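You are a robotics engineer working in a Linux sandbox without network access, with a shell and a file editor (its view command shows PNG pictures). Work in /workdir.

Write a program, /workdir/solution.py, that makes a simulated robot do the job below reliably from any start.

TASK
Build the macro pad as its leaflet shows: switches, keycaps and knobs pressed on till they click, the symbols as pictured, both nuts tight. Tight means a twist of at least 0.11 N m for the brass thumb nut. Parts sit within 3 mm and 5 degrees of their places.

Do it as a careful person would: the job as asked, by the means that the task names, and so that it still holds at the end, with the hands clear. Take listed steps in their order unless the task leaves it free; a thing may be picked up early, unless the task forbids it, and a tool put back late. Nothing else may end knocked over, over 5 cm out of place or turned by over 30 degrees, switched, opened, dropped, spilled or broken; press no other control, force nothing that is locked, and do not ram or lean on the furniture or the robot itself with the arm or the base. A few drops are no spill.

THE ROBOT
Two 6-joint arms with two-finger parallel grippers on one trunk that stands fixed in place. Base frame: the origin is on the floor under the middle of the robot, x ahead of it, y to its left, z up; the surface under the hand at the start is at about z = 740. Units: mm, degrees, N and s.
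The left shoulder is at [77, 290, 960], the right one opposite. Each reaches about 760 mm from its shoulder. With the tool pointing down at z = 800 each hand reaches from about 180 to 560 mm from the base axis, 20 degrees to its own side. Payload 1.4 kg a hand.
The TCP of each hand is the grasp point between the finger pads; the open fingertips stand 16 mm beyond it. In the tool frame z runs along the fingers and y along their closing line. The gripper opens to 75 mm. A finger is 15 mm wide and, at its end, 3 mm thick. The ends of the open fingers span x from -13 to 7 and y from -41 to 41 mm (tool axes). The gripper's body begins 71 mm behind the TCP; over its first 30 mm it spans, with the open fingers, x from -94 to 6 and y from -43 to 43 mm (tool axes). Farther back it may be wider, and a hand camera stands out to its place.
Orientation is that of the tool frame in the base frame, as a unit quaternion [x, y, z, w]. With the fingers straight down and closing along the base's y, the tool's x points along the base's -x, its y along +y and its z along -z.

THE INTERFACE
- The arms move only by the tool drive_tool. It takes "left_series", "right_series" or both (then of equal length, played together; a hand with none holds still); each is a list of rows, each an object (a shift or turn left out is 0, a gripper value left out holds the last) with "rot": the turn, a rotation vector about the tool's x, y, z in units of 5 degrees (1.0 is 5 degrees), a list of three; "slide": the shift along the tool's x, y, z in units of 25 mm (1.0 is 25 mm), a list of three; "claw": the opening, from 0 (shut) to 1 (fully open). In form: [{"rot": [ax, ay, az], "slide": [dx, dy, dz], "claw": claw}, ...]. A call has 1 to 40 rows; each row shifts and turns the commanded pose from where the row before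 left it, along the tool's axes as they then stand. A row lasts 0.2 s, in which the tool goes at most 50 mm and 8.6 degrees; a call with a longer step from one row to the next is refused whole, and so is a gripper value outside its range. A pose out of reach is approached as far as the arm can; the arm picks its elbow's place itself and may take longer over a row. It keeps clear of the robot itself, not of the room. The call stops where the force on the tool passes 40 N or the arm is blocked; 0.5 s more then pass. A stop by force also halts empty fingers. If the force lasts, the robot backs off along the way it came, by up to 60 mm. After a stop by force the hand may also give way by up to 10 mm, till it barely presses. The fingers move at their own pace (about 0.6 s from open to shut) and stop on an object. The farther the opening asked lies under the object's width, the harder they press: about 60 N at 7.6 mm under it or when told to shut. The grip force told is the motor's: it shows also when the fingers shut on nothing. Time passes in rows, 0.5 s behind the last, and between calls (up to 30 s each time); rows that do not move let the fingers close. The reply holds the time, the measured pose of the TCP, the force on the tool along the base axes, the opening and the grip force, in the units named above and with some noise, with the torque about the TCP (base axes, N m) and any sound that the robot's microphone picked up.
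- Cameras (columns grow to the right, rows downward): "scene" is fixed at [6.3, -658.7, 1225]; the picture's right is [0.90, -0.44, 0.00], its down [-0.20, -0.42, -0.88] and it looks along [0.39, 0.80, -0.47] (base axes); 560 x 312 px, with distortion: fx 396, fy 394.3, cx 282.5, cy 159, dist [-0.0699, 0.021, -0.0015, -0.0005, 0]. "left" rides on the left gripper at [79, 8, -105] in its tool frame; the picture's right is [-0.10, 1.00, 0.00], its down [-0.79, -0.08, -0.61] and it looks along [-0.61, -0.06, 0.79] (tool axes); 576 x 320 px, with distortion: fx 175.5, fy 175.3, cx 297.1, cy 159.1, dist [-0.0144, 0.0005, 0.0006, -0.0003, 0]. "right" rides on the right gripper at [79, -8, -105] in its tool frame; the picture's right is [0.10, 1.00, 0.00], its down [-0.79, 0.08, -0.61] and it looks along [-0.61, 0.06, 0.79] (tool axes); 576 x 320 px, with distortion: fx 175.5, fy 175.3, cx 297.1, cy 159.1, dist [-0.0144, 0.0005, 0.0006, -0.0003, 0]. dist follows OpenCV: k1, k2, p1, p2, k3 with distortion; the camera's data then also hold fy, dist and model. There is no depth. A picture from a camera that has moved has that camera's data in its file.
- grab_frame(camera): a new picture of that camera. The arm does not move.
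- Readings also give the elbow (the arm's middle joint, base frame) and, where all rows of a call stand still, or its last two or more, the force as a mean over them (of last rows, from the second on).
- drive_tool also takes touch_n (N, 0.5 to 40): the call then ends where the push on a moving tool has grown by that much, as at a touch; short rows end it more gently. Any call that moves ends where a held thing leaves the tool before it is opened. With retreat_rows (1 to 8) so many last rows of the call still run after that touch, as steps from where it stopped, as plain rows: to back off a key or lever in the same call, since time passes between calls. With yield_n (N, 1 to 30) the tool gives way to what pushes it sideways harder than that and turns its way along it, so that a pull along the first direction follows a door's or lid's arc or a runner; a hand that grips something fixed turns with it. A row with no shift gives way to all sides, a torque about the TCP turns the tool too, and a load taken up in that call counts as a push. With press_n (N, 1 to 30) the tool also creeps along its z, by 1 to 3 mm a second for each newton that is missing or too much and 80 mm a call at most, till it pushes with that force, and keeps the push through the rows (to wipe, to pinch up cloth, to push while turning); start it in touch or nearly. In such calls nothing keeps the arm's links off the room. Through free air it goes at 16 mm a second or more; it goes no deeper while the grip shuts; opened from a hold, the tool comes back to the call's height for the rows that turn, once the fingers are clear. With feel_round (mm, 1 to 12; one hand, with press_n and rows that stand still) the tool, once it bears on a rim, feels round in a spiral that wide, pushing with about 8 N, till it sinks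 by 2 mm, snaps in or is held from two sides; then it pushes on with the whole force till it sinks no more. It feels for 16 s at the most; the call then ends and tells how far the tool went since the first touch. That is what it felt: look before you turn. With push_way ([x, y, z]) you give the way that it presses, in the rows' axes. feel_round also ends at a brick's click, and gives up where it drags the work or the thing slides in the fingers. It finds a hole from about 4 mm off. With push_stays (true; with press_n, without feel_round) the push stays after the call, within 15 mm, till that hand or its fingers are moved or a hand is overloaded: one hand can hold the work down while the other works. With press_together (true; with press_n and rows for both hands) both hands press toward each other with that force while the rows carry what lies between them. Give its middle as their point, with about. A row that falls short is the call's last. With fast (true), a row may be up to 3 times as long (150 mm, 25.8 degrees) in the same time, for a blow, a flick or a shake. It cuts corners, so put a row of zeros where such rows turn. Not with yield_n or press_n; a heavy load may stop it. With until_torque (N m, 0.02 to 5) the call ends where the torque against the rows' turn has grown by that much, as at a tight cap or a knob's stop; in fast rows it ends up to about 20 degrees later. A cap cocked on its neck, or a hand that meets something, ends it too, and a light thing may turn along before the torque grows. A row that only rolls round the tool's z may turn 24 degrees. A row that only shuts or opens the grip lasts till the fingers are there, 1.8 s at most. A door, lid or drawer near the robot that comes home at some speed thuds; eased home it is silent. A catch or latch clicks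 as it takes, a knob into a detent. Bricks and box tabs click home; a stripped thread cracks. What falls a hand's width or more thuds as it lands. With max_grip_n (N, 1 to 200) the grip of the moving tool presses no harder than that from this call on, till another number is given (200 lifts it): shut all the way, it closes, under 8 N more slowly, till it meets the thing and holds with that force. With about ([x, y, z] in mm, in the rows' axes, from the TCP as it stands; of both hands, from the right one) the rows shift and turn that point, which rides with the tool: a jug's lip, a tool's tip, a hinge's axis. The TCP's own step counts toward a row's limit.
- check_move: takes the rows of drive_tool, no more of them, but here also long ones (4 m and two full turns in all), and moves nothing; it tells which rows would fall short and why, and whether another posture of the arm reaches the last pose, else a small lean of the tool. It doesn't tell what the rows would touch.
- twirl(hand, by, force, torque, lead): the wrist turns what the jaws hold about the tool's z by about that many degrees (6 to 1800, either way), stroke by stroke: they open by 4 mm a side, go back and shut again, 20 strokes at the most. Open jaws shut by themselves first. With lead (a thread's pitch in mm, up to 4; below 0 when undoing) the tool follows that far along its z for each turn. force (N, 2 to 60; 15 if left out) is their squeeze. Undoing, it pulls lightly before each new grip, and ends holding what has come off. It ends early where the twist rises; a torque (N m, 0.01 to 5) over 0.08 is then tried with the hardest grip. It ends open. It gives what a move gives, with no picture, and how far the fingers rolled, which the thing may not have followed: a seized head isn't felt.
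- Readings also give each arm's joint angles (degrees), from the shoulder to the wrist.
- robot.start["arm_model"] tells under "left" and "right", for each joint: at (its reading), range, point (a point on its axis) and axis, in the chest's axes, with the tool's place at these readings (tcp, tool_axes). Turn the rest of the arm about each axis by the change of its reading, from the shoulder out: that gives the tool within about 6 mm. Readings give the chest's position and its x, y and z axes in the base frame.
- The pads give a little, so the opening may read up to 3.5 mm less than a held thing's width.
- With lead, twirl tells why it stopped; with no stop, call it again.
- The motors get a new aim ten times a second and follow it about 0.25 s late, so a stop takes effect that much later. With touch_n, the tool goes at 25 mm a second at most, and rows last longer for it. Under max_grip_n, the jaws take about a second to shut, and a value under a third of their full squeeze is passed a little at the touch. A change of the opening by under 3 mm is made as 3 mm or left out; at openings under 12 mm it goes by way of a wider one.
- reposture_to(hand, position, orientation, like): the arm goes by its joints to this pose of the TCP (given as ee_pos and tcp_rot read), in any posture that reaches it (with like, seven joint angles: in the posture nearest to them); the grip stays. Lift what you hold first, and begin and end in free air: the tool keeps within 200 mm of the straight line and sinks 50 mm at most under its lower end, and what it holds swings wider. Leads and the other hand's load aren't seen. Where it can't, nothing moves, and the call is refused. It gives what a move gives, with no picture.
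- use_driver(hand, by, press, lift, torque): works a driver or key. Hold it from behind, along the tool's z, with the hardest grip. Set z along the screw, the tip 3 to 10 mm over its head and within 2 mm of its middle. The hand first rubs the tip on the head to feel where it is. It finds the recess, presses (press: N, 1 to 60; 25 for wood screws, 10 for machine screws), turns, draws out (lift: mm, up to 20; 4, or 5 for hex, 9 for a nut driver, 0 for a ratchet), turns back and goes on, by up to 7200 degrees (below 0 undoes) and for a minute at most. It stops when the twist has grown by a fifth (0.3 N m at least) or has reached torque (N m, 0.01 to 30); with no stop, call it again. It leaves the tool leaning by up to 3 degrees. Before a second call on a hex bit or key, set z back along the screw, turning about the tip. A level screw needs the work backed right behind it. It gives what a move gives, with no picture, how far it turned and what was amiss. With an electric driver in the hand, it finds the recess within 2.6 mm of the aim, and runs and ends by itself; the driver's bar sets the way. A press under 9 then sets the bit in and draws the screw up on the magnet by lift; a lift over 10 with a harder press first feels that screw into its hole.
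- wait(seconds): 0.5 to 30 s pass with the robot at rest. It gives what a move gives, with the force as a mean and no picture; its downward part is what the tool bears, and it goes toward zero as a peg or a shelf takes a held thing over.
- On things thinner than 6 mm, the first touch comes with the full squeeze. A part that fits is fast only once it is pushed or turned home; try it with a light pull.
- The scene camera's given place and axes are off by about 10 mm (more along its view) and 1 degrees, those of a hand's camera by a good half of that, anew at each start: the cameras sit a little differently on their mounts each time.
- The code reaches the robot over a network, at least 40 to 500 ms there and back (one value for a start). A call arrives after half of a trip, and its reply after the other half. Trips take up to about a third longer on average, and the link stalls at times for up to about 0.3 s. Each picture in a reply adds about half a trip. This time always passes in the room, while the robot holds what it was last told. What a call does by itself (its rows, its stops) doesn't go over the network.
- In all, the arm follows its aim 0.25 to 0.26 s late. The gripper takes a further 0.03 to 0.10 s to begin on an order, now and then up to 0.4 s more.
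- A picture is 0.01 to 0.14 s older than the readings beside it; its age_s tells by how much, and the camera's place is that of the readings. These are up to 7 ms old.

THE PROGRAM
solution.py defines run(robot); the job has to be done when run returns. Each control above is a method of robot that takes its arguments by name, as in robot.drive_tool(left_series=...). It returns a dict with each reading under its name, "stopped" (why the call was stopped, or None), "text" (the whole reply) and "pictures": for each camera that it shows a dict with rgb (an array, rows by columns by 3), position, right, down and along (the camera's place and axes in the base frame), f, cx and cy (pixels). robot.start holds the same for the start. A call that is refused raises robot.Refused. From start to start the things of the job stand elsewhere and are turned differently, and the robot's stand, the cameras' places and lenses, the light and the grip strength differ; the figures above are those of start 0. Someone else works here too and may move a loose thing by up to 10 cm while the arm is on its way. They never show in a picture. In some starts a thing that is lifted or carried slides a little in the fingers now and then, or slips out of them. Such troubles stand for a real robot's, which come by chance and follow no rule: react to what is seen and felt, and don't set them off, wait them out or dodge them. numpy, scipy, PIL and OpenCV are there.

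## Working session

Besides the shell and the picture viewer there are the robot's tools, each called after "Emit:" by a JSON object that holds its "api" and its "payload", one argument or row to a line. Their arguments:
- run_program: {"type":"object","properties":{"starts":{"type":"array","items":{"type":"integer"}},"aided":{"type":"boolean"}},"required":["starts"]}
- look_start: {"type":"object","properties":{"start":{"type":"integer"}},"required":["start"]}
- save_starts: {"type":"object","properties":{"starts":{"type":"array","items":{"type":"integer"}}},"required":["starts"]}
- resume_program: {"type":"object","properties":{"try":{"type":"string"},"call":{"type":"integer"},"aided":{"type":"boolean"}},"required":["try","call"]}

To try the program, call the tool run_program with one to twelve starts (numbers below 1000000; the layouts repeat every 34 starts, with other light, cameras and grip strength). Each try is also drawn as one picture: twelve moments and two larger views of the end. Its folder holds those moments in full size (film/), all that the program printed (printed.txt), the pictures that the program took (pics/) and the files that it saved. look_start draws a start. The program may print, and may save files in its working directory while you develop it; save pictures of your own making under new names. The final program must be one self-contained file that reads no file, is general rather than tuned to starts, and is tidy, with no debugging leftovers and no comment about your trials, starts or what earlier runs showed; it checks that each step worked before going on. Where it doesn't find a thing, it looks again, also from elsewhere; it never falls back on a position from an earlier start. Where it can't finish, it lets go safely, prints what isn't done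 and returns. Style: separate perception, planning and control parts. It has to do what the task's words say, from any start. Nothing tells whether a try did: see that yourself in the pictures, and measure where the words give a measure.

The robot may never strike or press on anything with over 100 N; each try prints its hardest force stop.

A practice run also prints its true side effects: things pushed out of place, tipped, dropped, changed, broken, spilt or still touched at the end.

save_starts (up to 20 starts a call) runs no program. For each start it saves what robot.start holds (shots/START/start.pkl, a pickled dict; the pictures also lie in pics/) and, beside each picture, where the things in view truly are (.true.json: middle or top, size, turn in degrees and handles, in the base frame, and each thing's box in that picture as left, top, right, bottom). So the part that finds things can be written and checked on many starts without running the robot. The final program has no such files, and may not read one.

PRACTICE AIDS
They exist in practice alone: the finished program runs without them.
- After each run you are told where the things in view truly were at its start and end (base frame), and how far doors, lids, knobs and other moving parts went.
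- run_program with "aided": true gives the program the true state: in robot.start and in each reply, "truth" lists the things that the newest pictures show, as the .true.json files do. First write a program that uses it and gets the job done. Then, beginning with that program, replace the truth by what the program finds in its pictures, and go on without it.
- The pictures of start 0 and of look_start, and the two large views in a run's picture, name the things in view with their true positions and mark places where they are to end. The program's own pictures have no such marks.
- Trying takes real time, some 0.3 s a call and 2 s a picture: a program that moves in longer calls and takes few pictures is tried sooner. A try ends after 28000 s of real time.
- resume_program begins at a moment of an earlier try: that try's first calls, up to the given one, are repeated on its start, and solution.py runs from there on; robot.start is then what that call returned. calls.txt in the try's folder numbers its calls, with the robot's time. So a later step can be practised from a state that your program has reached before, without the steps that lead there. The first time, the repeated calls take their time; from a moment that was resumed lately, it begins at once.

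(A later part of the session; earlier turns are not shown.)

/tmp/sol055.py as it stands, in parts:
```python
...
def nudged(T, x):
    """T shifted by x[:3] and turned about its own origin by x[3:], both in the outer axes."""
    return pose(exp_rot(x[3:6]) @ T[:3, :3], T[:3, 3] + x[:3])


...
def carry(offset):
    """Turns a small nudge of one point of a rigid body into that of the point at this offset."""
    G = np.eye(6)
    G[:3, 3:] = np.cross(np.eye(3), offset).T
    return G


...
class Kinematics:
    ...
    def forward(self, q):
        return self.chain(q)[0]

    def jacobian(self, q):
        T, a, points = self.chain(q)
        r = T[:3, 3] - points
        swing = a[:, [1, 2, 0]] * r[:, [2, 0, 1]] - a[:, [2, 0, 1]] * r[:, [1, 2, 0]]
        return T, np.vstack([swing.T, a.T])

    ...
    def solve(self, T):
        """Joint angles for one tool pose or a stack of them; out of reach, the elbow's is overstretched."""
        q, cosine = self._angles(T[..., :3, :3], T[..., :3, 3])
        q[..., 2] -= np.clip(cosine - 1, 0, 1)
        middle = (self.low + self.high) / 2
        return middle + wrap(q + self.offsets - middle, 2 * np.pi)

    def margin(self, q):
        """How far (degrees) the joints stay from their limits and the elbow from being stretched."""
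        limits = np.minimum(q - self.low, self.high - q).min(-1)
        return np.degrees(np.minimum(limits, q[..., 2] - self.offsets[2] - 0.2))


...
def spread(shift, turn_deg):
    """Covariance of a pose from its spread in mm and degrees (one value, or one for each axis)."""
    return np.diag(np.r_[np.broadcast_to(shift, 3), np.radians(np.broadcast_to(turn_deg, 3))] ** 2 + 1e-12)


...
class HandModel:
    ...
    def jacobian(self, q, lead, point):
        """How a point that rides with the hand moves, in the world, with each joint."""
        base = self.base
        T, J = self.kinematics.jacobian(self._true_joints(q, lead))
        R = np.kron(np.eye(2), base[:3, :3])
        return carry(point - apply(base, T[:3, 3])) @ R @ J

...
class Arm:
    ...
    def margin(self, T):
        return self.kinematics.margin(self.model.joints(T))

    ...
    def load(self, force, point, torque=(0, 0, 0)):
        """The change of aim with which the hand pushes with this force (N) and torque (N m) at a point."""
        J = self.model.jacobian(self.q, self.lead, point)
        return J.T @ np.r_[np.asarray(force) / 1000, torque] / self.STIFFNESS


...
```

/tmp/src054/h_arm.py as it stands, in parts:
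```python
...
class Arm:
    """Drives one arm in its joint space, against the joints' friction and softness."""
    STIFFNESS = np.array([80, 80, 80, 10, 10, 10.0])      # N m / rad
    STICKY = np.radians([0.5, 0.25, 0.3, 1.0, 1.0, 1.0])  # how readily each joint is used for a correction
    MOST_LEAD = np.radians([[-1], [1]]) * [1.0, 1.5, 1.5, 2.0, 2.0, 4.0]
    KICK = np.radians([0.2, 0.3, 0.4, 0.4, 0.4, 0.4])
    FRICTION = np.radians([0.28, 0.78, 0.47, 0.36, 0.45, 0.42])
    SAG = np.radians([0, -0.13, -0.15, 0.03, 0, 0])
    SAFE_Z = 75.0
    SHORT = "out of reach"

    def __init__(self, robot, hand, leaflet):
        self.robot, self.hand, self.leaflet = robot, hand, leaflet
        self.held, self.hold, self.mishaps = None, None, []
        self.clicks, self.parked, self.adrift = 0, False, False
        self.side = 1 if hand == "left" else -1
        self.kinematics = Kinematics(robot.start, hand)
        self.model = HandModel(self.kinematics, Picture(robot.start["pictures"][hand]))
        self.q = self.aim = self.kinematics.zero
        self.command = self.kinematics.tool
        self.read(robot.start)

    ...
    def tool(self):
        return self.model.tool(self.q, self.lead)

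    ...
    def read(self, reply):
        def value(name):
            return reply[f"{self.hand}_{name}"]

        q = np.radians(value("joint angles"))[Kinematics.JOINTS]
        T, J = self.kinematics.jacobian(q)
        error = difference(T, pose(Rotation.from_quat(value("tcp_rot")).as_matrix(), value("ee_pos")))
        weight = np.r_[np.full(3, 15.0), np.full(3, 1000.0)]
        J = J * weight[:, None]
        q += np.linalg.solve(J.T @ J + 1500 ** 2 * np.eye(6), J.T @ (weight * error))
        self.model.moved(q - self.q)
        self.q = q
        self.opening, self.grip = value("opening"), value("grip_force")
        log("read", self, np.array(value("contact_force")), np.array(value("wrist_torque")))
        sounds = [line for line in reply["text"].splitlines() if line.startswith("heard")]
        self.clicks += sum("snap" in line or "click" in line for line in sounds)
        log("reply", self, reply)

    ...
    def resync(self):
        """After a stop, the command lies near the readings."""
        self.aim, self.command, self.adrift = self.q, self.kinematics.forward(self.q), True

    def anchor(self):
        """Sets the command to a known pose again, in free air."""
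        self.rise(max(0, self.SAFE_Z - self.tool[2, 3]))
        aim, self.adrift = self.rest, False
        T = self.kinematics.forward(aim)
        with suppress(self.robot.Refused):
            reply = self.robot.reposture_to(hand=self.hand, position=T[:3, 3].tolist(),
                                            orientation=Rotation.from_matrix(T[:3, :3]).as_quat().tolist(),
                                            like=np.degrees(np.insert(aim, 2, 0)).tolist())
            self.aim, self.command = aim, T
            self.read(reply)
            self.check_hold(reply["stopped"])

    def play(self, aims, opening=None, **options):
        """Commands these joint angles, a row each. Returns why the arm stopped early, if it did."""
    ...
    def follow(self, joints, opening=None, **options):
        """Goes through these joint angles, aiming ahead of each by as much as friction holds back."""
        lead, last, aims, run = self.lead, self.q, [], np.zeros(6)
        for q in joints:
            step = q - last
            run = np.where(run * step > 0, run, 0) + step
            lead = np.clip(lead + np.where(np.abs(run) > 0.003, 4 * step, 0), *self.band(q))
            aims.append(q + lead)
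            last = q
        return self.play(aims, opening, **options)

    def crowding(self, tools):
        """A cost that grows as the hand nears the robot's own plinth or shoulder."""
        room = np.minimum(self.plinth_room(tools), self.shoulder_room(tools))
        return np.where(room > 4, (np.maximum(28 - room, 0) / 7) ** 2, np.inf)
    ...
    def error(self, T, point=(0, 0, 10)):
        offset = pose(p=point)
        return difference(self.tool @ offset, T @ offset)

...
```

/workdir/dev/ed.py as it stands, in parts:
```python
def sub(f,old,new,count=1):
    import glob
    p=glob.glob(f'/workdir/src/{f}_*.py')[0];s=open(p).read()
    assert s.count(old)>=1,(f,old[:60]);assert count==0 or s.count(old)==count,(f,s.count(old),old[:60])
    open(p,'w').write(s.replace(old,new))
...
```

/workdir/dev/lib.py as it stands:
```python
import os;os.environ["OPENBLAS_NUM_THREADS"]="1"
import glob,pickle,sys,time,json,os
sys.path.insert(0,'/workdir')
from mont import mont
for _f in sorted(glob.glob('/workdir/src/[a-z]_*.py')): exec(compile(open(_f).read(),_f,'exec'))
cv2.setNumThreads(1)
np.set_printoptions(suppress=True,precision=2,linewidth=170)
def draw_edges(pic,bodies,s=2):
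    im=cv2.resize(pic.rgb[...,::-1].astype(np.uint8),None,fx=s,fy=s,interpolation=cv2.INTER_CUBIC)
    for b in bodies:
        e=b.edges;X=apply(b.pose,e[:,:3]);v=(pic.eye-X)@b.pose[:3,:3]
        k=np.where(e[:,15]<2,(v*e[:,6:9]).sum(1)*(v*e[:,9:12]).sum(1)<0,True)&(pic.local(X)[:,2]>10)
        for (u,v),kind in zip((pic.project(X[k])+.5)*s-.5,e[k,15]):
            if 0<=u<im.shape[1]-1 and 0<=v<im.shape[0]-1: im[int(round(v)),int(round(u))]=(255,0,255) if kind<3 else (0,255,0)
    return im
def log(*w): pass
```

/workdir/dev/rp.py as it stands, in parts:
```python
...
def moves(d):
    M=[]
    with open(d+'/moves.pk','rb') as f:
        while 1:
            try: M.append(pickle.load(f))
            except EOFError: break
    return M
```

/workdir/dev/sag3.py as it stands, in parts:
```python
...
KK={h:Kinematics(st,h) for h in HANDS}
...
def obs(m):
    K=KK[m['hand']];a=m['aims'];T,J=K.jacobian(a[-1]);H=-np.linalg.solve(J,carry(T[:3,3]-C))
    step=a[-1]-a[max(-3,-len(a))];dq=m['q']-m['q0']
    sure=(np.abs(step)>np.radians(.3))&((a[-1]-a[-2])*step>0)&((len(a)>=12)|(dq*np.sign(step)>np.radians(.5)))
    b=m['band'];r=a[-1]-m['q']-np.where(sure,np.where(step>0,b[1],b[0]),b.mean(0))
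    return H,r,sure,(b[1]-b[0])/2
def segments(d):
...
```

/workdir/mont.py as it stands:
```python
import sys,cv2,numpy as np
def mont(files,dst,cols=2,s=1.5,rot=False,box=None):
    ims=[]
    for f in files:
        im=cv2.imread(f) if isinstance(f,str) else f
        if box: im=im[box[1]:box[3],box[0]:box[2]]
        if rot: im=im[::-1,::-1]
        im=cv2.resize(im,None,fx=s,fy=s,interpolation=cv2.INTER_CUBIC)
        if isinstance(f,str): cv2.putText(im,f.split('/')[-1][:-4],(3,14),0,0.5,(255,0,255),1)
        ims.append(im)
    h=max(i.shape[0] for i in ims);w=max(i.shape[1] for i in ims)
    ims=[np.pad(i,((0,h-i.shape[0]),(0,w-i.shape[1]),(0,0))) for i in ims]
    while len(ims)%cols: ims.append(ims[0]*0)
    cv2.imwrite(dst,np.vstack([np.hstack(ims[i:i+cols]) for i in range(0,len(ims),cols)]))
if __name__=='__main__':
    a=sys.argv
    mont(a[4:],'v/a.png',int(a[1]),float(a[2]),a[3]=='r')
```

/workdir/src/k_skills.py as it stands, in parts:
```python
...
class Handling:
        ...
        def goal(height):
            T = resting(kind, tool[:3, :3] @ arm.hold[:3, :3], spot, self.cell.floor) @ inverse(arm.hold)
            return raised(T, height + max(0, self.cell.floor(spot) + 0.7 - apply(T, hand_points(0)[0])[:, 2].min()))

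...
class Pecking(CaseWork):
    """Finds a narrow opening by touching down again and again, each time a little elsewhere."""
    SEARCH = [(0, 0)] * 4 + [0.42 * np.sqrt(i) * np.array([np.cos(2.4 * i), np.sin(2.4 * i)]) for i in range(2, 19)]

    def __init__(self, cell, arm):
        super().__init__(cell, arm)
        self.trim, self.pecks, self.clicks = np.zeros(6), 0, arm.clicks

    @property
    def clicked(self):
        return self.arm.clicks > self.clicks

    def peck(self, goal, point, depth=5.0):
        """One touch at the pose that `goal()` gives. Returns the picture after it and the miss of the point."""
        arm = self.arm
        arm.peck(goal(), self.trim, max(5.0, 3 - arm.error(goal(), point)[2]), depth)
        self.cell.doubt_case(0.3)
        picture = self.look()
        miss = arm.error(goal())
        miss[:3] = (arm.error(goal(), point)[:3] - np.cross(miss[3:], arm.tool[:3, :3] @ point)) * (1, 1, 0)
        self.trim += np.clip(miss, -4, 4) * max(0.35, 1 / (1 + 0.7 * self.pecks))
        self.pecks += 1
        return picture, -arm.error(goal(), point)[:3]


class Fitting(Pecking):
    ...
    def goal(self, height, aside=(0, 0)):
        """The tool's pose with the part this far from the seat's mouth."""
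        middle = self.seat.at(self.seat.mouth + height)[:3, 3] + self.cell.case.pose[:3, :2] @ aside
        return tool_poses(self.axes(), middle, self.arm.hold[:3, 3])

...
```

```bash
cd /workdir/dev; export OMP_NUM_THREADS=1 OPENBLAS_NUM_THREADS=1; for s in 055_start324 055_start333 054_start314 055_start327; do echo == $s; grep " reply " ../runs/$s/log.txt | grep -v "heard" | cut -c1-260 | head -8; done; cat > sag4.py <<'E'
from sag3 import *
for run,S,h in (('055',333,'right'),('055',324,'left'),('054',314,'left')):
    d=glob.glob(f'/workdir/runs/{run}_start{S}*')[0]
    seg=[s for hand,s in segments(d) if hand==h][0]
    print(S,h)
    for m in seg[:(26 if S!=333 else 30)]:
        H,r,s,_=obs(m);T=KK[h].forward(m['q'])
        print('  ',m['n'],T[:3,3].round(0),' '.join(f'{np.degrees(v):5.2f}' if k else '  .  ' for v,k in zip(r,s)),'margin %.0f'%KK[h].margin(m['aims']).min())
E
python sag4.py
```

```text
== 055_start324
155 reply stopped in row 1 (right hand): the held thing left the tool; the commanded pose is now the measured one 
2033 reply stopped in row 19 (left hand): the torque grew by the amount asked; the commanded pose is now the measured one 
2038 reply stopped in row 2 (left hand): the torque grew by the amount asked; the commanded pose is now the measured one 
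2284 reply stopped in row 20 (right hand): the torque grew by the amount asked; the commanded pose is now the measured one 
2291 reply stopped in row 3 (right hand): the torque grew by the amount asked; the commanded pose is now the measured one 
    reply = self.robot.grab_frame(camera=arm.hand)
== 055_start333
586 reply stopped in row 9 (left hand): the torque grew by the amount asked; the commanded pose is now the measured one 
593 reply stopped in row 3 (left hand): the torque grew by the amount asked; the commanded pose is now the measured one 
811 reply stopped in row 6 (right hand): the torque grew by the amount asked; the commanded pose is now the measured one 
818 reply stopped in row 6 (right hand): the torque grew by the amount asked; the commanded pose is now the measured one 
922 reply stopped in row 16 (left hand): the held thing left the tool; the commanded pose is now the measured one 
== 054_start314
424 reply stopped in row 5 (right hand): the held thing left the tool; the commanded pose is now the measured one 
    reply = self.robot.grab_frame(camera=arm.hand)
== 055_start327
610 reply stopped in row 9 (left hand): the torque grew by the amount asked; the commanded pose is now the measured one 
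618 reply stopped in row 3 (left hand): the torque grew by the amount asked; the commanded pose is now the measured one 
862 reply stopped in row 14 (right hand): the torque grew by the amount asked; the commanded pose is now the measured one 
873 reply stopped in row 6 (right hand): the torque grew by the amount asked; the commanded pose is now the measured one 
971 reply stops so far: 1, the hardest at 40 N stopped in row 1 (left hand): the force on the tool passed its limit at 40 N (the readings are from after the stop); the commanded pose is now the measured one 
973 reply stops so far: 1, the hardest at 40 N 
974 reply stops so far: 1, the hardest at 40 N 
975 reply stops so far: 1, the hardest at 40 N 
333 right
   1 [ 255. -448.  960.]   .     .     .     .     .     .   margin 14
   9 [414.   6. 910.]   .     .     .     .     .     .   margin 27
   11 [411. -28. 859.]   .     .     .     .     .     .   margin 31
   13 [414. -66. 866.]   .     .     .     .     .     .   margin 51
   15 [ 563. -119.  897.]   .     .     .     .     .     .   margin 14
   17 [566. -26. 883.]   .     .     .     .     .     .   margin 13
   19 [ 268. -450.  965.]   .     .     .     .     .     .   margin 18
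   45 [ 467. -284.  865.]   .     .     .     .     .     .   margin 21
   47 [ 291. -264.  863.]   .     .     .     .     .     .   margin 35
   49 [ 290. -102.  865.]   .     .     .     .     .     .   margin 44
   51 [284.  33. 867.]   .     .     .     .     .     .   margin 38
   53 [571. -40. 854.]   .     .     .     .     .     .   margin 24
   55 [ 581. -164.  859.]   .     .     .     .     .     .   margin 15
   57 [ 577. -296.  859.]   .     .     .     .     .     .   margin 15
   93 [ 268. -454.  958.]   .     .     .     .     .     .   margin 19
   140 [525. -31. 817.]   .    0.22 -0.98  0.57   .     .   margin 21
   163 [492. -30. 841.]   .    0.36 -0.68  0.60   .     .   margin 37
   165 [ 267. -451.  962.]   .     .     .     .     .     .   margin 18
   642 [491. -29. 823.]   .     .   -2.33  1.27   .     .   margin 19
   651 [492. -30. 806.]   .    1.07 -1.98  0.97   .     .   margin 22
   656 [494. -30. 802.]   .     .   -0.65  0.67 -0.47 -0.11 margin 21
   658 [492. -29. 808.]   .     .   -1.18  0.40  0.04  0.04 margin 21
   662 [493. -30. 806.]   .     .   -1.79  1.29 -0.49  0.14 margin 22
   664 [491. -30. 808.]   .     .   -1.43  0.33 -0.17 -0.05 margin 22
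   669 [496. -30. 808.]   .     .   -1.97  1.57 -1.07 -0.03 margin 22
   671 [491. -31. 808.]   .     .   -1.77  0.56 -0.09 -0.03 margin 22
   682 [494. -29. 806.]   .     .   -1.85  1.29 -0.58 -0.01 margin 22
   684 [492. -28. 809.]   .     .   -1.29  0.52 -0.03  0.01 margin 22
   688 [495. -30. 807.]   .     .   -0.93  0.69 -0.63 -0.03 margin 22
   690 [493. -29. 808.]   .     .   -0.85  0.51 -0.03 -0.23 margin 22
324 left
   2 [462.  49. 910.]   .     .     .     .     .     .   margin 10
   4 [470.  94. 855.]   .     .     .     .     .     .   margin 25
   6 [470. 133. 859.]   .     .     .     .     .     .   margin 39
   8 [245. 447. 961.]   .     .     .     .     .     .   margin 14
   20 [599. 206. 879.]   .     .     .     .     .     .   margin 20
   22 [519. 111. 861.]   .     .     .     .     .     .   margin 16
   24 [513. 218. 872.]   .     .     .     .     .     .   margin 16
   26 [508. 348. 871.]   .     .     .     .     .     .   margin 17
   28 [341. 333. 869.]   .     .     .     .     .     .   margin 23
   30 [335. 176. 870.]   .     .     .     .     .     .   margin 40
   32 [335.  47. 873.]   .     .     .     .     .     .   margin 32
   34 [598.  84. 853.]   .     .     .     .     .     .   margin 11
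   36 [609. 233. 849.]   .     .     .     .     .     .   margin 11
   38 [595. 342. 847.]   .     .     .     .     .     .   margin 21
   40 [499. -18. 847.]   .     .     .     .     .     .   margin 27
   42 [245. 449. 959.]   .     .     .     .     .     .   margin 14
   102 [615.   5. 813.]   .    0.09 -0.14  0.31   .     .   margin 24
   104 [520. 146. 800.]   .    0.41 -0.57  0.23   .     .   margin 17
   106 [539. 165. 800.]   .    0.44 -0.52  0.44   .     .   margin 9
   108 [530. 146. 798.]   .    0.23 -0.57  0.29   .     .   margin 25
   110 [429. 142. 799.]   .    0.30 -0.42  0.39   .     .   margin 40
   112 [412. 143. 798.]   .   -0.18  0.13 -0.07   .     .   margin 42
   130 [244. 450. 959.]   .     .     .     .     .     .   margin 14
   197 [579.  96. 816.]   .    0.97 -0.40  0.19   .     .   margin 32
   202 [582.  98. 795.]   .    0.38   .   -0.47   .     .   margin 36
   221 [549.  98. 838.]   .    0.11  0.68 -0.34   .     .   margin 45
314 left
   2 [366.  -5. 916.]   .     .     .     .     .     .   margin 11
   4 [366.  29. 861.]   .     .     .     .     .     .   margin 34
   6 [362.  73. 866.]   .     .     .     .     .     .   margin 55
   8 [266. 456. 962.]   .     .     .     .     .     .   margin 17
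   26 [411. 306. 870.]   .     .     .     .     .     .   margin 21
   28 [235. 282. 872.]   .     .     .     .     .     .   margin 31
   30 [226. 111. 869.]   .     .     .     .     .     .   margin 36
   32 [224. -21. 874.]   .     .     .     .     .     .   margin 39
   34 [537.  58. 864.]   .     .     .     .     .     .   margin 14
   36 [555. 198. 862.]   .     .     .     .     .     .   margin 14
   38 [554. 313. 868.]   .     .     .     .     .     .   margin 13
   40 [411. -82. 862.]   .     .     .     .     .     .   margin 19
   42 [ 369. -212.  852.]   .     .     .     .     .     .   margin 13
   44 [265. 454. 959.]   .     .     .     .     .     .   margin 18
   72 [311. 153. 798.]   .    0.25 -0.14  0.07   .     .   margin 43
   74 [306. 176. 798.]   .    0.08  0.07 -0.08   .     .   margin 21
   76 [297. 218. 798.]   .   -0.07  0.34 -0.36   .     .   margin 21
   101 [263. 455. 961.]   .     .     .     .     .     .   margin 18
   143 [481.  43. 817.]   .   -0.06  0.35 -0.11   .     .   margin 21
   158 [452.  44. 838.]   .    0.04 -0.11  0.02   .     .   margin 24
   160 [263. 455. 958.]   .     .     .     .     .     .   margin 18
   180 [311. 162. 799.]   .   -0.05  0.49 -0.53   .     .   margin 43
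   188 [311. 164. 798.]   .   -0.17  0.47 -0.43   .     .   margin 45
   190 [453.   7. 813.]   .    0.21 -0.22  0.07   .     .   margin 27
   192 [439.   6. 813.]  0.07  0.19 -0.24  0.21   .    0.17 margin 32
   201 [438.   6. 811.]   .   -0.04 -0.04 -0.01   .     .   margin 33
```

```bash
cd /workdir/dev; export OMP_NUM_THREADS=1 OPENBLAS_NUM_THREADS=1; cat > sag5.py <<'E'
from sag3 import *
def obs2(m):
    K=KK[m['hand']];a=m['aims'];T,J=K.jacobian(a[-1]);H=-np.linalg.solve(J,carry(T[:3,3]-C))
    path=np.vstack([m['a0'],a]) if len(a)<12 else a
    d=np.diff(path,axis=0);run=np.zeros(6)
    for s in d: run=np.where(np.abs(s)<1e-5,run,np.where(run*s>0,run,0)+s)
    b=m['band'];half=(b[1]-b[0])/2
    sure=np.abs(run)>2*half+np.radians(.3)
    r=a[-1]-m['q']-np.where(sure,np.where(run>0,b[1],b[0]),b.mean(0))
    return H,r,sure,half,J
D=[]
for d in sorted(glob.glob('/workdir/runs/05[45]_start*')+glob.glob('/workdir/runs/049_start*')):
    if not os.path.exists(d+'/moves.pk'): continue
    for hand,seg in segments(d): D.append((d[-3:]+hand[0],seg[0]['n'],[obs2(m) for m in seg]))
pickle.dump(D,open('sag5.pkl','wb'))
E
python sag5.py; cat > sag6.py <<'E'
from lib import *
np.set_printoptions(precision=3,suppress=True,linewidth=220)
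D=pickle.load(open('sag5.pkl','rb'))
def run(p0,r0,pq,rq,sig,unsure=True,clip=2.5,verbose=False):
    R=[];per={}
    for name,n,O in D:
        e=np.zeros(6);P=spread(p0,r0) if p0 else np.zeros((6,6));own=[]
        for H,r,s,h,J in O:
            P=P+spread(pq,rq);v=r-H@e
            own.append(np.where(s,v,np.nan))
            sd=np.where(s,np.radians(sig),np.hypot(np.radians(sig),1.2*h) if unsure else 9)
            S=H@P@H.T+np.diag(sd**2);G=P@H.T@np.linalg.inv(S)
            e=e+G@np.clip(v,-clip*np.sqrt(np.diag(S)),clip*np.sqrt(np.diag(S)));P=P-G@H@P
        R+=own;per[name,n]=np.degrees(np.array(own))
    R=np.degrees(np.array(R))
    bad=[k for k in per if k[0] in('324l','314l','333r','327r','315l','318r','328l')]
    B=np.vstack([per[k] for k in bad])
    print((p0,r0,pq,rq,sig,unsure),'all',np.sqrt(np.nanmean(R**2,0)),'bad',np.sqrt(np.nanmean(B**2,0))[1:4],'324l mean',np.nanmean(per['324l',2],0)[1:4],np.isfinite(R).mean(0) if verbose else '')
run(0,0,0,0,.3,verbose=True)
for a in ((1.5,.25,.03,.005,.3),(1.5,.25,.1,.015,.3),(1.5,.25,.2,.03,.3),(1.5,.25,.4,.06,.3),(3,.4,.1,.015,.3),(1,.15,.1,.015,.3)):
    run(*a);run(*a,unsure=False)
E
python sag6.py
```

```text
(0, 0, 0, 0, 0.3, True) all [0.171 0.315 0.529 0.368 0.185 0.215] bad [0.489 0.82  0.489] 324l mean [ 0.243  0.389 -0.127] [0.633 0.878 0.947 0.975 0.355 0.603]
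(1.5, 0.25, 0.03, 0.005, 0.3, True) all [0.156 0.287 0.495 0.356 0.183 0.211] bad [0.36  0.638 0.427] 324l mean [0.038 0.06  0.026] 
(1.5, 0.25, 0.03, 0.005, 0.3, False) all [0.157 0.288 0.497 0.356 0.183 0.212] bad [0.361 0.641 0.427] 324l mean [0.044 0.07  0.024] 
(1.5, 0.25, 0.1, 0.015, 0.3, True) all [0.154 0.287 0.497 0.358 0.181 0.208] bad [0.357 0.631 0.427] 324l mean [0.016 0.031 0.024] 
(1.5, 0.25, 0.1, 0.015, 0.3, False) all [0.155 0.288 0.498 0.358 0.181 0.209] bad [0.358 0.634 0.428] 324l mean [0.024 0.043 0.024] 
(1.5, 0.25, 0.2, 0.03, 0.3, True) all [0.153 0.293 0.511 0.367 0.181 0.208] bad [0.361 0.643 0.436] 324l mean [0.009 0.008 0.023] 
(1.5, 0.25, 0.2, 0.03, 0.3, False) all [0.154 0.294 0.512 0.367 0.181 0.21 ] bad [0.362 0.645 0.438] 324l mean [0.018 0.023 0.024] 
(1.5, 0.25, 0.4, 0.06, 0.3, True) all [0.155 0.306 0.537 0.383 0.183 0.212] bad [0.373 0.669 0.456] 324l mean [ 0.004 -0.008  0.018] 
(1.5, 0.25, 0.4, 0.06, 0.3, False) all [0.156 0.306 0.538 0.383 0.184 0.214] bad [0.373 0.672 0.457] 324l mean [0.014 0.008 0.019] 
(3, 0.4, 0.1, 0.015, 0.3, True) all [0.155 0.288 0.502 0.359 0.183 0.21 ] bad [0.357 0.636 0.428] 324l mean [0.013 0.03  0.024] 
(3, 0.4, 0.1, 0.015, 0.3, False) all [0.156 0.289 0.504 0.36  0.184 0.212] bad [0.357 0.64  0.43 ] 324l mean [0.021 0.041 0.024] 
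(1, 0.15, 0.1, 0.015, 0.3, True) all [0.153 0.286 0.494 0.356 0.179 0.206] bad [0.357 0.629 0.426] 324l mean [0.019 0.032 0.024] 
(1, 0.15, 0.1, 0.015, 0.3, False) all [0.154 0.287 0.495 0.356 0.179 0.207] bad [0.358 0.631 0.427] 324l mean [0.027 0.044 0.024] 
```

```bash
cd /workdir/dev; export OMP_NUM_THREADS=1 OPENBLAS_NUM_THREADS=1; python - <<'E'
from ed import *
sub('h','''    SAFE_Z = 75.0
''','''    FREE_Z, SAFE_Z, WORK = 45.0, 75.0, np.array([400.0, 0.0, 800.0])
''')
sub('h','''        self.command = self.kinematics.tool
''','''        self.command, self.command_doubt = self.kinematics.tool, spread(1.2, 0.2)
''')
sub('h','''        self.opening, self.grip = value("opening"), value("grip_force")
        log("read", self, np.array(value("contact_force")), np.array(value("wrist_torque")))
''','''        self.opening, self.grip, self.force = value("opening"), value("grip_force"), value("contact_force")
        log("read", self, np.array(value("contact_force")), np.array(value("wrist_torque")))
''')
sub('h','''        self.aim, self.command, self.adrift = self.q, self.kinematics.forward(self.q), True
''','''        self.aim, self.command, self.adrift = self.q, self.kinematics.forward(self.q), True
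        self.command_doubt = spread(2.0, 0.3)

    def check_command(self, miss, sure):
        """Rows only add to the command, so it is never known exactly. A Kalman filter learns it from how far the
        joints come to rest off their goals in free air; those that have just gone far are `sure` to tell."""
        T, J = self.kinematics.jacobian(self.aim)
        G = carry(T[:3, 3] - self.WORK)
        H, P = np.linalg.solve(J, G), self.command_doubt + spread(0.1, 0.015)
        S = H @ P @ H.T + np.diag(np.radians(0.3) ** 2 + ~sure * (1.2 * self.FRICTION) ** 2)
        gain, most = P @ H.T @ np.linalg.inv(S), 2.5 * np.sqrt(np.diag(S))
        change = gain @ np.clip(miss, -most, most)
        self.aim, self.command = self.aim + H @ change, nudged(self.command, G @ change)
        self.command_doubt = P - gain @ H @ P
''')
sub('h','''            self.aim, self.command = aim, T
''','''            self.aim, self.command, self.command_doubt = aim, T, spread(2.0, 0.3)
''')
sub('h','''            last = q
        return self.play(aims, opening, **options)
''','''            last = q
        stopped = self.play(aims, opening, **options)
        if not stopped and not options and self.tool[2, 3] > self.FREE_Z and self.kinematics.margin(self.aim) > 3:
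            self.check_command(self.q - last, np.abs(run) > 2 * self.FRICTION + 0.005)
        return stopped
''')
sub('h','''            run = np.where(run * step > 0, run, 0) + step
''','''            run = np.where(run * step >= 0, run, 0) + step
''')
sub('k','''        self.trim, self.pecks, self.clicks = np.zeros(6), 0, arm.clicks
''','''        self.trim, self.deeper, self.pecks, self.clicks = np.zeros(6), 0.0, 0, arm.clicks
''')
sub('k','''max(5.0, 3 - arm.error(goal(), point)[2]), depth)
''','''max(5.0, 3 - arm.error(goal(), point)[2]), depth + self.deeper)
        self.deeper = np.clip(self.deeper + (self.TOUCH_N - arm.force[2]) / self.N_PER_MM, 0, 5)
''')
sub('k','''for i in range(2, 19)]

''','''for i in range(2, 19)]
    TOUCH_N, N_PER_MM = 3.2, 1.0

''')
E
sed -n '/def follow/,/return stopped/p' ../src/h_arm.py
cd ../runs; awk '$1>=940 && $1<=1060' 055_start327/log.txt | grep -v "stops so far: 1, the hardest at 40 N $" | cut -c1-190 | head -50
```

```text
    def follow(self, joints, opening=None, **options):
        """Goes through these joint angles, aiming ahead of each by as much as friction holds back."""
        lead, last, aims, run = self.lead, self.q, [], np.zeros(6)
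        for q in joints:
            step = q - last
            run = np.where(run * step >= 0, run, 0) + step
            lead = np.clip(lead + np.where(np.abs(run) > 0.003, 4 * step, 0), *self.band(q))
            aims.append(q + lead)
            last = q
        stopped = self.play(aims, opening, **options)
        if not stopped and not options and self.tool[2, 3] > self.FREE_Z and self.kinematics.margin(self.aim) > 3:
            self.check_command(self.q - last, np.abs(run) > 2 * self.FRICTION + 0.005)
        return stopped
940 closed 17.4 17.8 [-0.7 0.5 -0.6][-0.3 -0.2 0.2] [-0.1 0.0 14.5] wanted [1.5 -0.0 13.0] <red [-97 -174 6] y-150 t0> case[23.3 -0.1]-1.2
942    held 716 -0.45 -1.48 1.48 
944    held 309 -0.28 -1.78 3.26 
953    held 455 -0.38 -0.82 4.08 
953 gauge [-21.0 0.0] [2.1 -1.6 -1.7] 4.70 [0.9 0.4 12.4] #953 <red [5 44 32] y-91 t1> case[23.3 -0.1]-1.3
955    held 462 0.02 0.52 3.55 
955 gauge [-21.0 0.0] [1.0 2.1 0.0] 5.90 [0.9 0.4 12.4] #955 <red [3 47 32] y-91 t2> case[23.3 -0.0]-1.3
960 peck [0.00 0.00] [-2.6 -1.7 0.4] 3.00 0 #960 <red [21 42 37] y-91 t2> case[23.3 -0.1]-1.3
962 peck [0.00 0.00] [0.6 -1.1 -1.2] 2.90 0 #962 <red [24 43 35] y-91 t2> case[23.3 -0.1]-1.3
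963 reply heard: snap 
964    held 222 0.14 2.05 1.51 
964 pressed 1 3.29 0.14 #964 <red [24 43 33] y-91 t1> case[23.3 -0.1]-1.3
966 DONE the red keycap clock 1804 real 1762 cpu 124
966 plan move green keycap [175.7 3.5 -5.7]y126t0 (left y-54 l38 o28 sq1 c3.4) [-76.0 -29.0 20.2]y-135t142 
968 hover 643 634 637 0 [175.2 4.2 -5.6]y124t0 [176.0 3.1 -6.3]y124t0 #968 <green [176 3 -6] y125 t0>
971 reply stops so far: 1, the hardest at 40 N stopped in row 1 (left hand): the force on the tool passed its limit at 40 N (the readings are from after the stop); the commanded pose is now 
996 closed 17.4 17.8 [0.4 -1.3 2.7][-0.3 -0.8 1.8] [2.0 0.0 13.3] wanted [4.0 0.0 14.4] <green [176 3 -6] y125 t0> case[23.6 -0.2]-1.2
998    held 729 0.21 2.40 -2.40 
1002    held 764 0.02 -0.48 -1.92 
1006 put [-70.9 -24.5 6.9]y-135t2 [-0.4 -0.1 -0.5][0.2 0.1 -0.1] <green [-70 -24 11] y-138 t1> case[23.6 -0.1]-1.2
1008 plan fit green keycap [-70.9 -24.5 6.4]y-135t0 (left y-135 l0 o28 sq1 c0.0) 1.00 -90.0 
1010 hover 515 486 484 0 [-69.5 -23.3 6.3]y-138t0 [-70.1 -23.8 5.1]y-137t0 #1010 <green [-70 -23 6] y-138 t0>
1018 closed 17.4 17.8 [0.6 -0.3 0.1][-0.1 -0.2 0.3] [1.6 0.0 12.8] wanted [1.5 -0.0 13.0] <green [-70 -23 6] y-138 t0> case[23.3 -0.1]-1.2
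1020    held 666 -0.61 2.67 -2.67 
1022    held 303 -0.13 0.58 -3.25 
1031    held 478 0.00 0.00 -3.25 
1031 gauge [21.0 6.0] [-0.9 1.3 -0.8] 3.00 [1.6 -0.3 11.6] #1031 <green [45 70 32] y-91 t1> case[23.4 -0.3]-1.2
1033    held 576 -0.03 -0.96 -2.29 
1033 gauge [21.0 6.0] [2.9 -0.5 0.0] 5.90 [1.6 -0.2 11.6] #1033 <green [48 68 32] y-91 t1> case[23.5 -0.3]-1.2
1038 peck [0.00 0.00] [0.2 -0.9 -1.8] 2.60 0 #1038 <green [25 62 34] y-91 t1> case[23.4 -0.1]-1.2
1040    held 397 0.06 -0.08 -2.20 
1040 pressed 1 2.84 0.06 #1040 <green [25 62 33] y-91 t1> case[23.4 -0.1]-1.2
1042 DONE the green keycap clock 1898 real 1862 cpu 130
1042 plan move white keycap [143.7 -59.7 -5.7]y173t0 (right y45 l45 o35 sq0 c5.5) [-72.0 -29.9 20.5]y-90t135 
1045 hover 611 622 618 0 [143.6 -60.4 -5.6]y174t0 [144.1 -59.8 -5.9]y176t0 #1045 <white [144 -61 -6] y173 t0>
```

```bash
cd /workdir/runs; grep -n "white" 055_start332/log.txt | cut -c1-190 | head -40; echo; awk '/DONE the yellow/,0' 055_start333/log.txt | grep -v "   held" | cut -c1-170 | head -50
```

```text
17:64 inspect [132.5 -22.5 -5.0] 3 678 knob [126.3 -19.3 -3.4]y0t0 (#60 #62 #64) <white [127 -20 2] y-56 t47>
29:123 surplus knob [126.3 -19.3 -3.4]y0t0 white keycap 
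35:137 stock (switch [105.1 205.3 8.0]y2t0 switch [151.1 290.0 -3.9]y-1t0 switch [11.9 325.7 -3.7]y-7t0 switch [-50.7 339.8 -3.7]y15t0 nut [-148.8 230.0 -4.9]y0t0 knob [-144.0 109.0 -3.4]y0t
302:877 plan move white keycap [126.4 -16.9 -3.5]y42t98 (right y0 l20 o31 sq0 c4.0) [95.7 -174.4 21.9]y120t160 
303:879 hover 66.6 192 510 0 [126.3 -17.3 -3.5]y37t98 [125.8 -17.5 0.7]y-104t116 #879 <white [130 -19 1] y-54 t36>
304:879 TROUBLE the white keycap is not where it was 
305:886 inspect [126.3 -17.3 -3.5] 3 481 white keycap [128.1 -20.0 0.5]y-55t51 (#882 #884 #886) <white [130 -19 1] y-54 t36>
307:886 plan move white keycap [128.1 -20.0 0.5]y-55t51 (right y35 l20 o30 sq1 c16.3) [-50.7 10.2 20.0]y-75t155 
308:888 hover 271 282 465 0 [128.4 -20.9 0.5]y-54t51 [125.5 -21.2 -0.4]y-75t105 #888 <white [130 -19 1] y-54 t36>
309:888 TROUBLE the white keycap is not where it was 
310:895 inspect [128.4 -20.9 0.5] 3 481 white keycap [130.2 -18.1 -2.3]y121t104 (#891 #893 #895) <white [130 -19 1] y-54 t36>
312:895 plan move white keycap [130.2 -18.1 -2.3]y121t104 (right y0 l20 o31 sq0 c3.7) [95.8 -175.7 23.3]y-105t160 
313:897 hover 209 254 607 0 [130.2 -17.7 -2.3]y122t104 [126.8 -18.2 3.1]y80t40 #897 <white [130 -19 1] y-54 t36>
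314:897 TROUBLE the white keycap is not where it was 
315:904 inspect [130.2 -17.7 -2.3] 3 534 white keycap [131.0 -18.3 -2.5]y122t97 (#900 #902 #904) <white [130 -19 1] y-54 t36>
317:904 plan move white keycap [131.0 -18.3 -2.5]y122t97 (right y15 l20 o31 sq0 c5.3) [96.0 -175.7 23.1]y-90t160 
318:906 hover 148 195 758 0 [129.9 -18.1 -2.5]y126t97 [127.2 -20.3 2.9]y77t41 #906 <white [130 -19 1] y-54 t36>
319:906 TROUBLE the white keycap is not where it was 
320:913 inspect [129.9 -18.1 -2.5] 3 494 white keycap [128.1 -20.2 0.3]y-56t50 (#909 #911 #913) <white [130 -19 1] y-54 t36>
322:913 plan move white keycap [128.1 -20.2 0.3]y-56t50 (right y34 l20 o30 sq1 c20.9) [-53.3 9.2 19.9]y-60t155 
323:915 hover 225 242 501 0 [128.2 -20.3 0.3]y-56t50 [131.2 -18.4 -1.9]y82t44 #915 <white [130 -19 1] y-54 t36>
324:915 TROUBLE the white keycap is not where it was 
325:922 inspect [128.2 -20.3 0.3] 3 527 white keycap [130.3 -19.4 -0.8]y96t42 (#918 #920 #922) <white [130 -19 1] y-54 t36>
327:922 plan move white keycap [130.3 -19.4 -0.8]y96t42 (right y6 l20 o28 sq1 c2.6) [-55.0 179.1 18.7]y150t135 
328:924 hover 373 446 675 0 [130.6 -18.7 -0.8]y90t42 [125.3 -19.4 3.9]y83t51 #924 <white [130 -19 1] y-54 t36>
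329:924 TROUBLE the white keycap is not where it was 
330:931 inspect [130.6 -18.7 -0.8] 3 1043 white keycap [129.7 -18.8 0.3]y124t37 (#927 #929 #931) <white [130 -19 1] y-54 t36>
332:931 plan move white keycap [129.7 -18.8 0.3]y124t37 (right y136 l0 o32 sq1 c17.6) [96.0 -185.6 19.7]y90t155 
333:933 hover 1316 1282 705 0 [129.2 -19.3 0.3]y126t37 [131.9 -19.2 -2.0]y125t96 #933 <white [130 -19 1] y-54 t36>
334:968 closed 0.00 18.0 [2.0 -0.4 1.7][0.2 -0.7 0.2] [5.2 0.0 17.0] wanted [4.0 0.0 16.5] <white [130 -19 1] y-54 t36> case[26.6 0.5]0.2
335:969 TROUBLE the white keycap does not lie well in the fingers 
336:976 inspect [129.4 -19.7 0.4] 3 813 white keycap [134.3 -23.0 -5.7]y-42t0 (#972 #974 #976) <white [134 -23 -6] y-41 t0>
338:976 plan move white keycap [134.3 -23.0 -5.7]y-42t0 (right y0 l20 o35 sq0 c4.5) [95.5 -174.5 19.9]y135t160 
339:979 hover 765 757 743 0 [134.1 -23.1 -5.6]y-41t0 [133.9 -23.2 -5.4]y-42t0 #979 <white [134 -23 -6] y-41 t0>
340:1001 closed 23.9 25.1 [-0.4 -0.6 -0.9][0.1 -0.0 0.1] [5.0 0.0 13.4] wanted [4.0 0.0 13.0] <white [134 -23 -6] y-41 t0> case[26.5 0.5]0.2
343:1011 put [94.6 -173.1 6.6]y-86t1 [1.1 -1.5 -0.2][-0.1 -0.2 -0.1] <white [94 -176 9] y-86 t1> case[26.5 0.6]0.2
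344:1019 inspect [94.6 -173.1 6.4] 3 801 white keycap [95.3 -175.7 6.3]y-86t0 (#1015 #1017 #1019) <white [95 -176 6] y-86 t0>
346:1019 plan fit white keycap [95.3 -175.7 6.3]y-86t0 (right y94 l20 o28 sq1 c1.5) 3.31 90.0 
347:1021 hover 440 440 440 0 [95.3 -175.8 6.3]y-86t0 [95.3 -175.6 6.1]y-86t0 #1021 <white [95 -176 6] y-86 t0>
348:1033 closed 17.2 17.8 [-0.8 -0.6 -0.7][-0.1 0.0 0.4] [6.5 0.0 14.4] wanted [4.0 0.0 13.0] <white [95 -176 6] y-86 t0> case[26.4 0.6]0.3

1178 DONE the yellow keycap clock 2149 real 2301 cpu 185
1178 plan move blue keycap [157.6 -221.2 -5.6]y135t0 (right y45 l30 o28 sq1 c0.0) [-98.1 -147.9 19.6]y135t150 
1181 hover 556 544 555 0 [158.0 -221.1 -5.6]y135t0 [158.5 -220.4 -6.2]y134t0 #1181 <blue [158 -221 -6] y135 t0>
1211 locate 1 ((136 138) (104 138)) [-3.1 0.1 0.0][0.1 0.5 0.0] 
1211 TROUBLE the fingers do not get round the blue keycap 
1216 locate 1 ((49 73) (96 142)) [5.3 3.8 8.8][0.4 -1.8 0.1] 
1218 locate 1 ((116 119) (0 0)) [-3.1 -1.5 -3.9][-0.1 0.6 -0.0] 
1218 inspect [157.4 -221.9 -5.6] 3 597 blue keycap [159.5 -220.4 -5.7]y135t0 (#1214 #1216 #1218) <blue [159 -221 -6] y135 t0>
1218 spots 
1218 plan move blue keycap [159.5 -220.4 -5.7]y135t0 (right y135 l-25 o28 sq1 c3.8) [-47.0 -178.9 18.8]y105t155 
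1220 hover 328 318 321 0 [158.9 -221.6 -5.7]y134t0 [158.8 -221.4 -6.7]y135t0 #1220 <blue [159 -221 -6] y135 t0>
1235 TROUBLE a pose is out of reach 
1243 inspect [161.7 -222.9 -5.7] 3 781 blue keycap [153.2 -234.9 -5.6]y132t0 (#1239 #1241 #1243) <blue [153 -235 -6] y132 t0>
1243 spots 
1243 plan fit blue keycap [153.2 -234.9 -5.6]y132t0 (right y-48 l38 o28 sq1 c7.6) 14.4 90.0 
1245 locate 1 ((54 55) (0 0)) [-2.5 -0.9 -0.1][-0.2 0.4 -0.3] 
1245 hover 544 530 528 0 [152.8 -234.5 -5.6]y130t0 [152.8 -234.4 -5.6]y132t0 #1245 <blue [153 -235 -6] y132 t0>
1257 locate 1 ((45 59) (0 0)) [-2.3 -3.3 -1.8][-0.3 1.0 -0.4] 
1260 TROUBLE a pose is out of reach 
1267 inspect [150.8 -230.7 -5.7] 3 553 blue keycap [157.8 -229.4 -5.7]y133t0 (#1263 #1265 #1267) <blue [158 -229 -6] y132 t0>
1267 spots 
1267 plan move blue keycap [157.8 -229.4 -5.7]y133t0 (right y30 l38 o31 sq0 c3.6) [-93.6 -154.2 19.1]y-60t142 
1269 hover 548 534 532 0 [157.6 -229.7 -5.6]y133t0 [157.7 -229.6 -5.7]y133t0 #1269 <blue [158 -229 -6] y132 t0>
1293 closed 17.2 21.3 [0.1 0.1 0.4][-0.1 -0.5 -0.0] [7.7 0.0 13.7] wanted [4.0 0.0 13.0] <blue [158 -229 -6] y132 t0> case[22.1 1.4]-3.1
1304 put [-94.2 -152.7 6.5]y-137t6 [-0.8 1.6 0.5][0.0 -0.4 0.2] <blue [-95 -149 11] y-146 t1> case[22.1 1.3]-3.1
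1313 inspect [-94.2 -152.7 6.4] 3 750 blue keycap [-95.7 -151.3 6.4]y-148t0 (#1308 #1310 #1313) <blue [-96 -151 6] y-147 t0>
1313 spots 
1313 plan fit blue keycap [-95.7 -151.3 6.4]y-148t0 (left y-148 l0 o28 sq1 c2.3) 6.37 -90.0 
1315 hover 613 604 604 0 [-95.8 -151.3 6.4]y-146t0 [-96.0 -151.4 6.0]y-147t0 #1315 <blue [-96 -151 6] y-147 t0>
1325 closed 17.5 17.8 [0.4 0.4 0.8][0.2 0.0 0.1] [3.3 0.0 11.6] wanted [1.5 0.0 13.0] <blue [-96 -151 6] y-147 t0> case[22.1 1.2]-3.1
1336 gauge [-24.0 6.0] [0.1 -0.3 1.3] 4.00 [1.8 -0.1 12.4] #1336 <blue [0 33 32] y-93 t1> case[22.1 1.3]-3.3
1338 gauge [-24.0 6.0] [0.4 -1.1 0.0] 4.90 [1.7 -0.1 12.4] #1338 <blue [0 33 32] y-94 t1> case[22.1 1.4]-3.3
1343 peck [0.00 0.00] [-0.0 -0.6 -2.1] 3.20 0 #1343 <blue [23 26 34] y-94 t1> case[22.1 1.4]-3.3
1344 reply heard: snap 
1345 pressed 1 3.25 4.12 #1345 <blue [23 26 33] y-93 t0> case[22.1 1.4]-3.3
1347 DONE the blue keycap clock 2388 real 2503 cpu 205
1347 plan fit knob [-9.6 -216.8 8.6]y0t0 (right y-75 l20 o32 sq1 c0.0) 1.86 45.0 
1350 hover 427 430 433 0 [-10.0 -216.4 8.6]y0t0 [-10.1 -215.9 9.1]y0t0 #1350 <knob [-10 -217 8] y34 t0>
1364 closed 20.6 21.7 [-0.5 0.2 -0.6][0.1 -0.4 -0.0] [6.0 0.0 13.5] wanted [4.0 0.0 13.0] <knob [-10 -217 8] y34 t0> case[22.1 1.2]-3.3
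1377 gauge [-18.0 -6.0] [4.8 -1.9 1.2] 5.70 [3.1 -0.0 14.8] #1377 <knob [7 -41 35] y150 t1> case[22.1 0.7]-3.4
1379 gauge [-18.0 -6.0] [1.3 -5.4 -0.5] 7.00 [4.3 -0.0 13.8] #1379 <knob [2 -45 34] y150 t0> case[22.3 0.5]-3.5
1381 gauge [-18.0 -6.0] [0.4 -3.6 -0.2] 6.00 [3.8 -0.0 13.8] #1381 <knob [2 -43 34] y150 t0> case[22.2 0.5]-3.4
1386 peck [0.00 0.00] [-1.5 -2.2 0.3] 6.90 0 #1386 <knob [18 -36 45] y150 t1> case[22.4 0.8]-3.5
1388 peck [0.00 0.00] [-0.4 1.8 -8.5] 2.40 0 #1388 <knob [19 -32 37] y150 t2> case[22.4 0.8]-3.6
1389 reply heard: snap 
1390 pressed 1 10.0 0.80 #1390 <knob [19 -32 35] y150 t0> case[22.4 0.8]-3.6
1392 DONE knob 1 clock 2451 real 2565 cpu 209
1392 plan move knob [141.9 -137.0 -0.2]y93t84 (right y15 l30 o34 sq0 c1.9) [46.5 -197.4 25.0]y120t150 
1394 hover 429 419 325 0 [142.0 -145.2 -0.2]y95t84 [143.2 -144.0 1.0]y-52t48 #1394 <knob [143 -147 -1] y95 t90>
1436 TROUBLE the fingers do not get round the knob 
```

```bash
cd /workdir; ls; ls src dev; wc -l src/*; cat dev/stub.py; cat dev/build.py
```

```text
__pycache__
dev
mont.py
pics
runs
shots
solution.py
src
start0
tr.py
up.py
v
dev:
007_start0.pkl
007_start0_q.pkl
007_start3.pkl
__pycache__
bd.py
build.py
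bv.py
cal.py
cams.pkl
cams2.pkl
clut.py
cm.py
data.py
dbg.py
det.py
dry.py
dry2.py
ds.pkl
ds.py
e2.py
e3.py
e4.py
e5.py
e50.py
e6.py
e7.py
e8.py
e9.py
ed.py
ex.py
ex2.py
ex3.py
exp0.py
f1.pkl
f1.py
f2.py
f3.py
f4.py
far.py
far2.py
fg.py
gm.py
hb.py
hb2.py
hb3.py
hs.py
hs2.py
id.py
id2.py
id3.py
id4.py
ins.py
kin0.py
kn.py
kn2.py
lf.py
lib.py
lint.py
m1.py
m2.py
m3.py
mp.py
mt.py
mv.py
mv2.py
nu.py
nu2.py
off.py
old_geometry.py
parts0.py
pb.py
pb2.py
pk.py
pk2.py
plan.py
plot.py
pr.sh
q.py
r1.py
rc.py
rc2.py
reach.py
rec.py
rec2.py
rec3.py
roam.py
rp.py
s1.py
s2.pkl
s2.py
sag.py
sag2.py
sag3.py
sag4.py
sag5.pkl
sag5.py
sag6.py
sm.sh
st.py
stub.py
sy.py
t1.py
t2.py
t3.py
t4.py
t_drop.py
tl.py
top.py
vis0.py
vo.py
vw.py
yawstat.py
yawstat2.py
yawstat3.py
ys3.pkl

src:
a_geometry.py
b_models.py
c_tracking.py
d_parts.py
e_estimation.py
f_survey.py
g_planning.py
h_arm.py
i_cell.py
j_scout.py
k_skills.py
l_large.py
m_job.py
   193 src/a_geometry.py
   173 src/b_models.py
   351 src/c_tracking.py
   298 src/d_parts.py
   104 src/e_estimation.py
   171 src/f_survey.py
   433 src/g_planning.py
   293 src/h_arm.py
   130 src/i_cell.py
   208 src/j_scout.py
   323 src/k_skills.py
   194 src/l_large.py
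   261 src/m_job.py
  3132 total
import sys;sys.path.insert(0,'/workdir/dev')
from dbg import *
def run(robot): play(robot,None,limit=2400)
import glob,re,ast,sys
text=''.join(open(f).read() for f in sorted(glob.glob('/workdir/src/[a-z]_*.py')))
text=''.join(l for l in text.splitlines(True) if not re.match(r'\s*log\(',l))
ast.parse(text)
open(sys.argv[1] if len(sys.argv)>1 else '/workdir/solution.py','w').write(text)
for i,l in enumerate(text.splitlines(),1):
    if len(l)>120: print(i,len(l),l.strip()[:70])
print(len(text.splitlines()),'lines')
```

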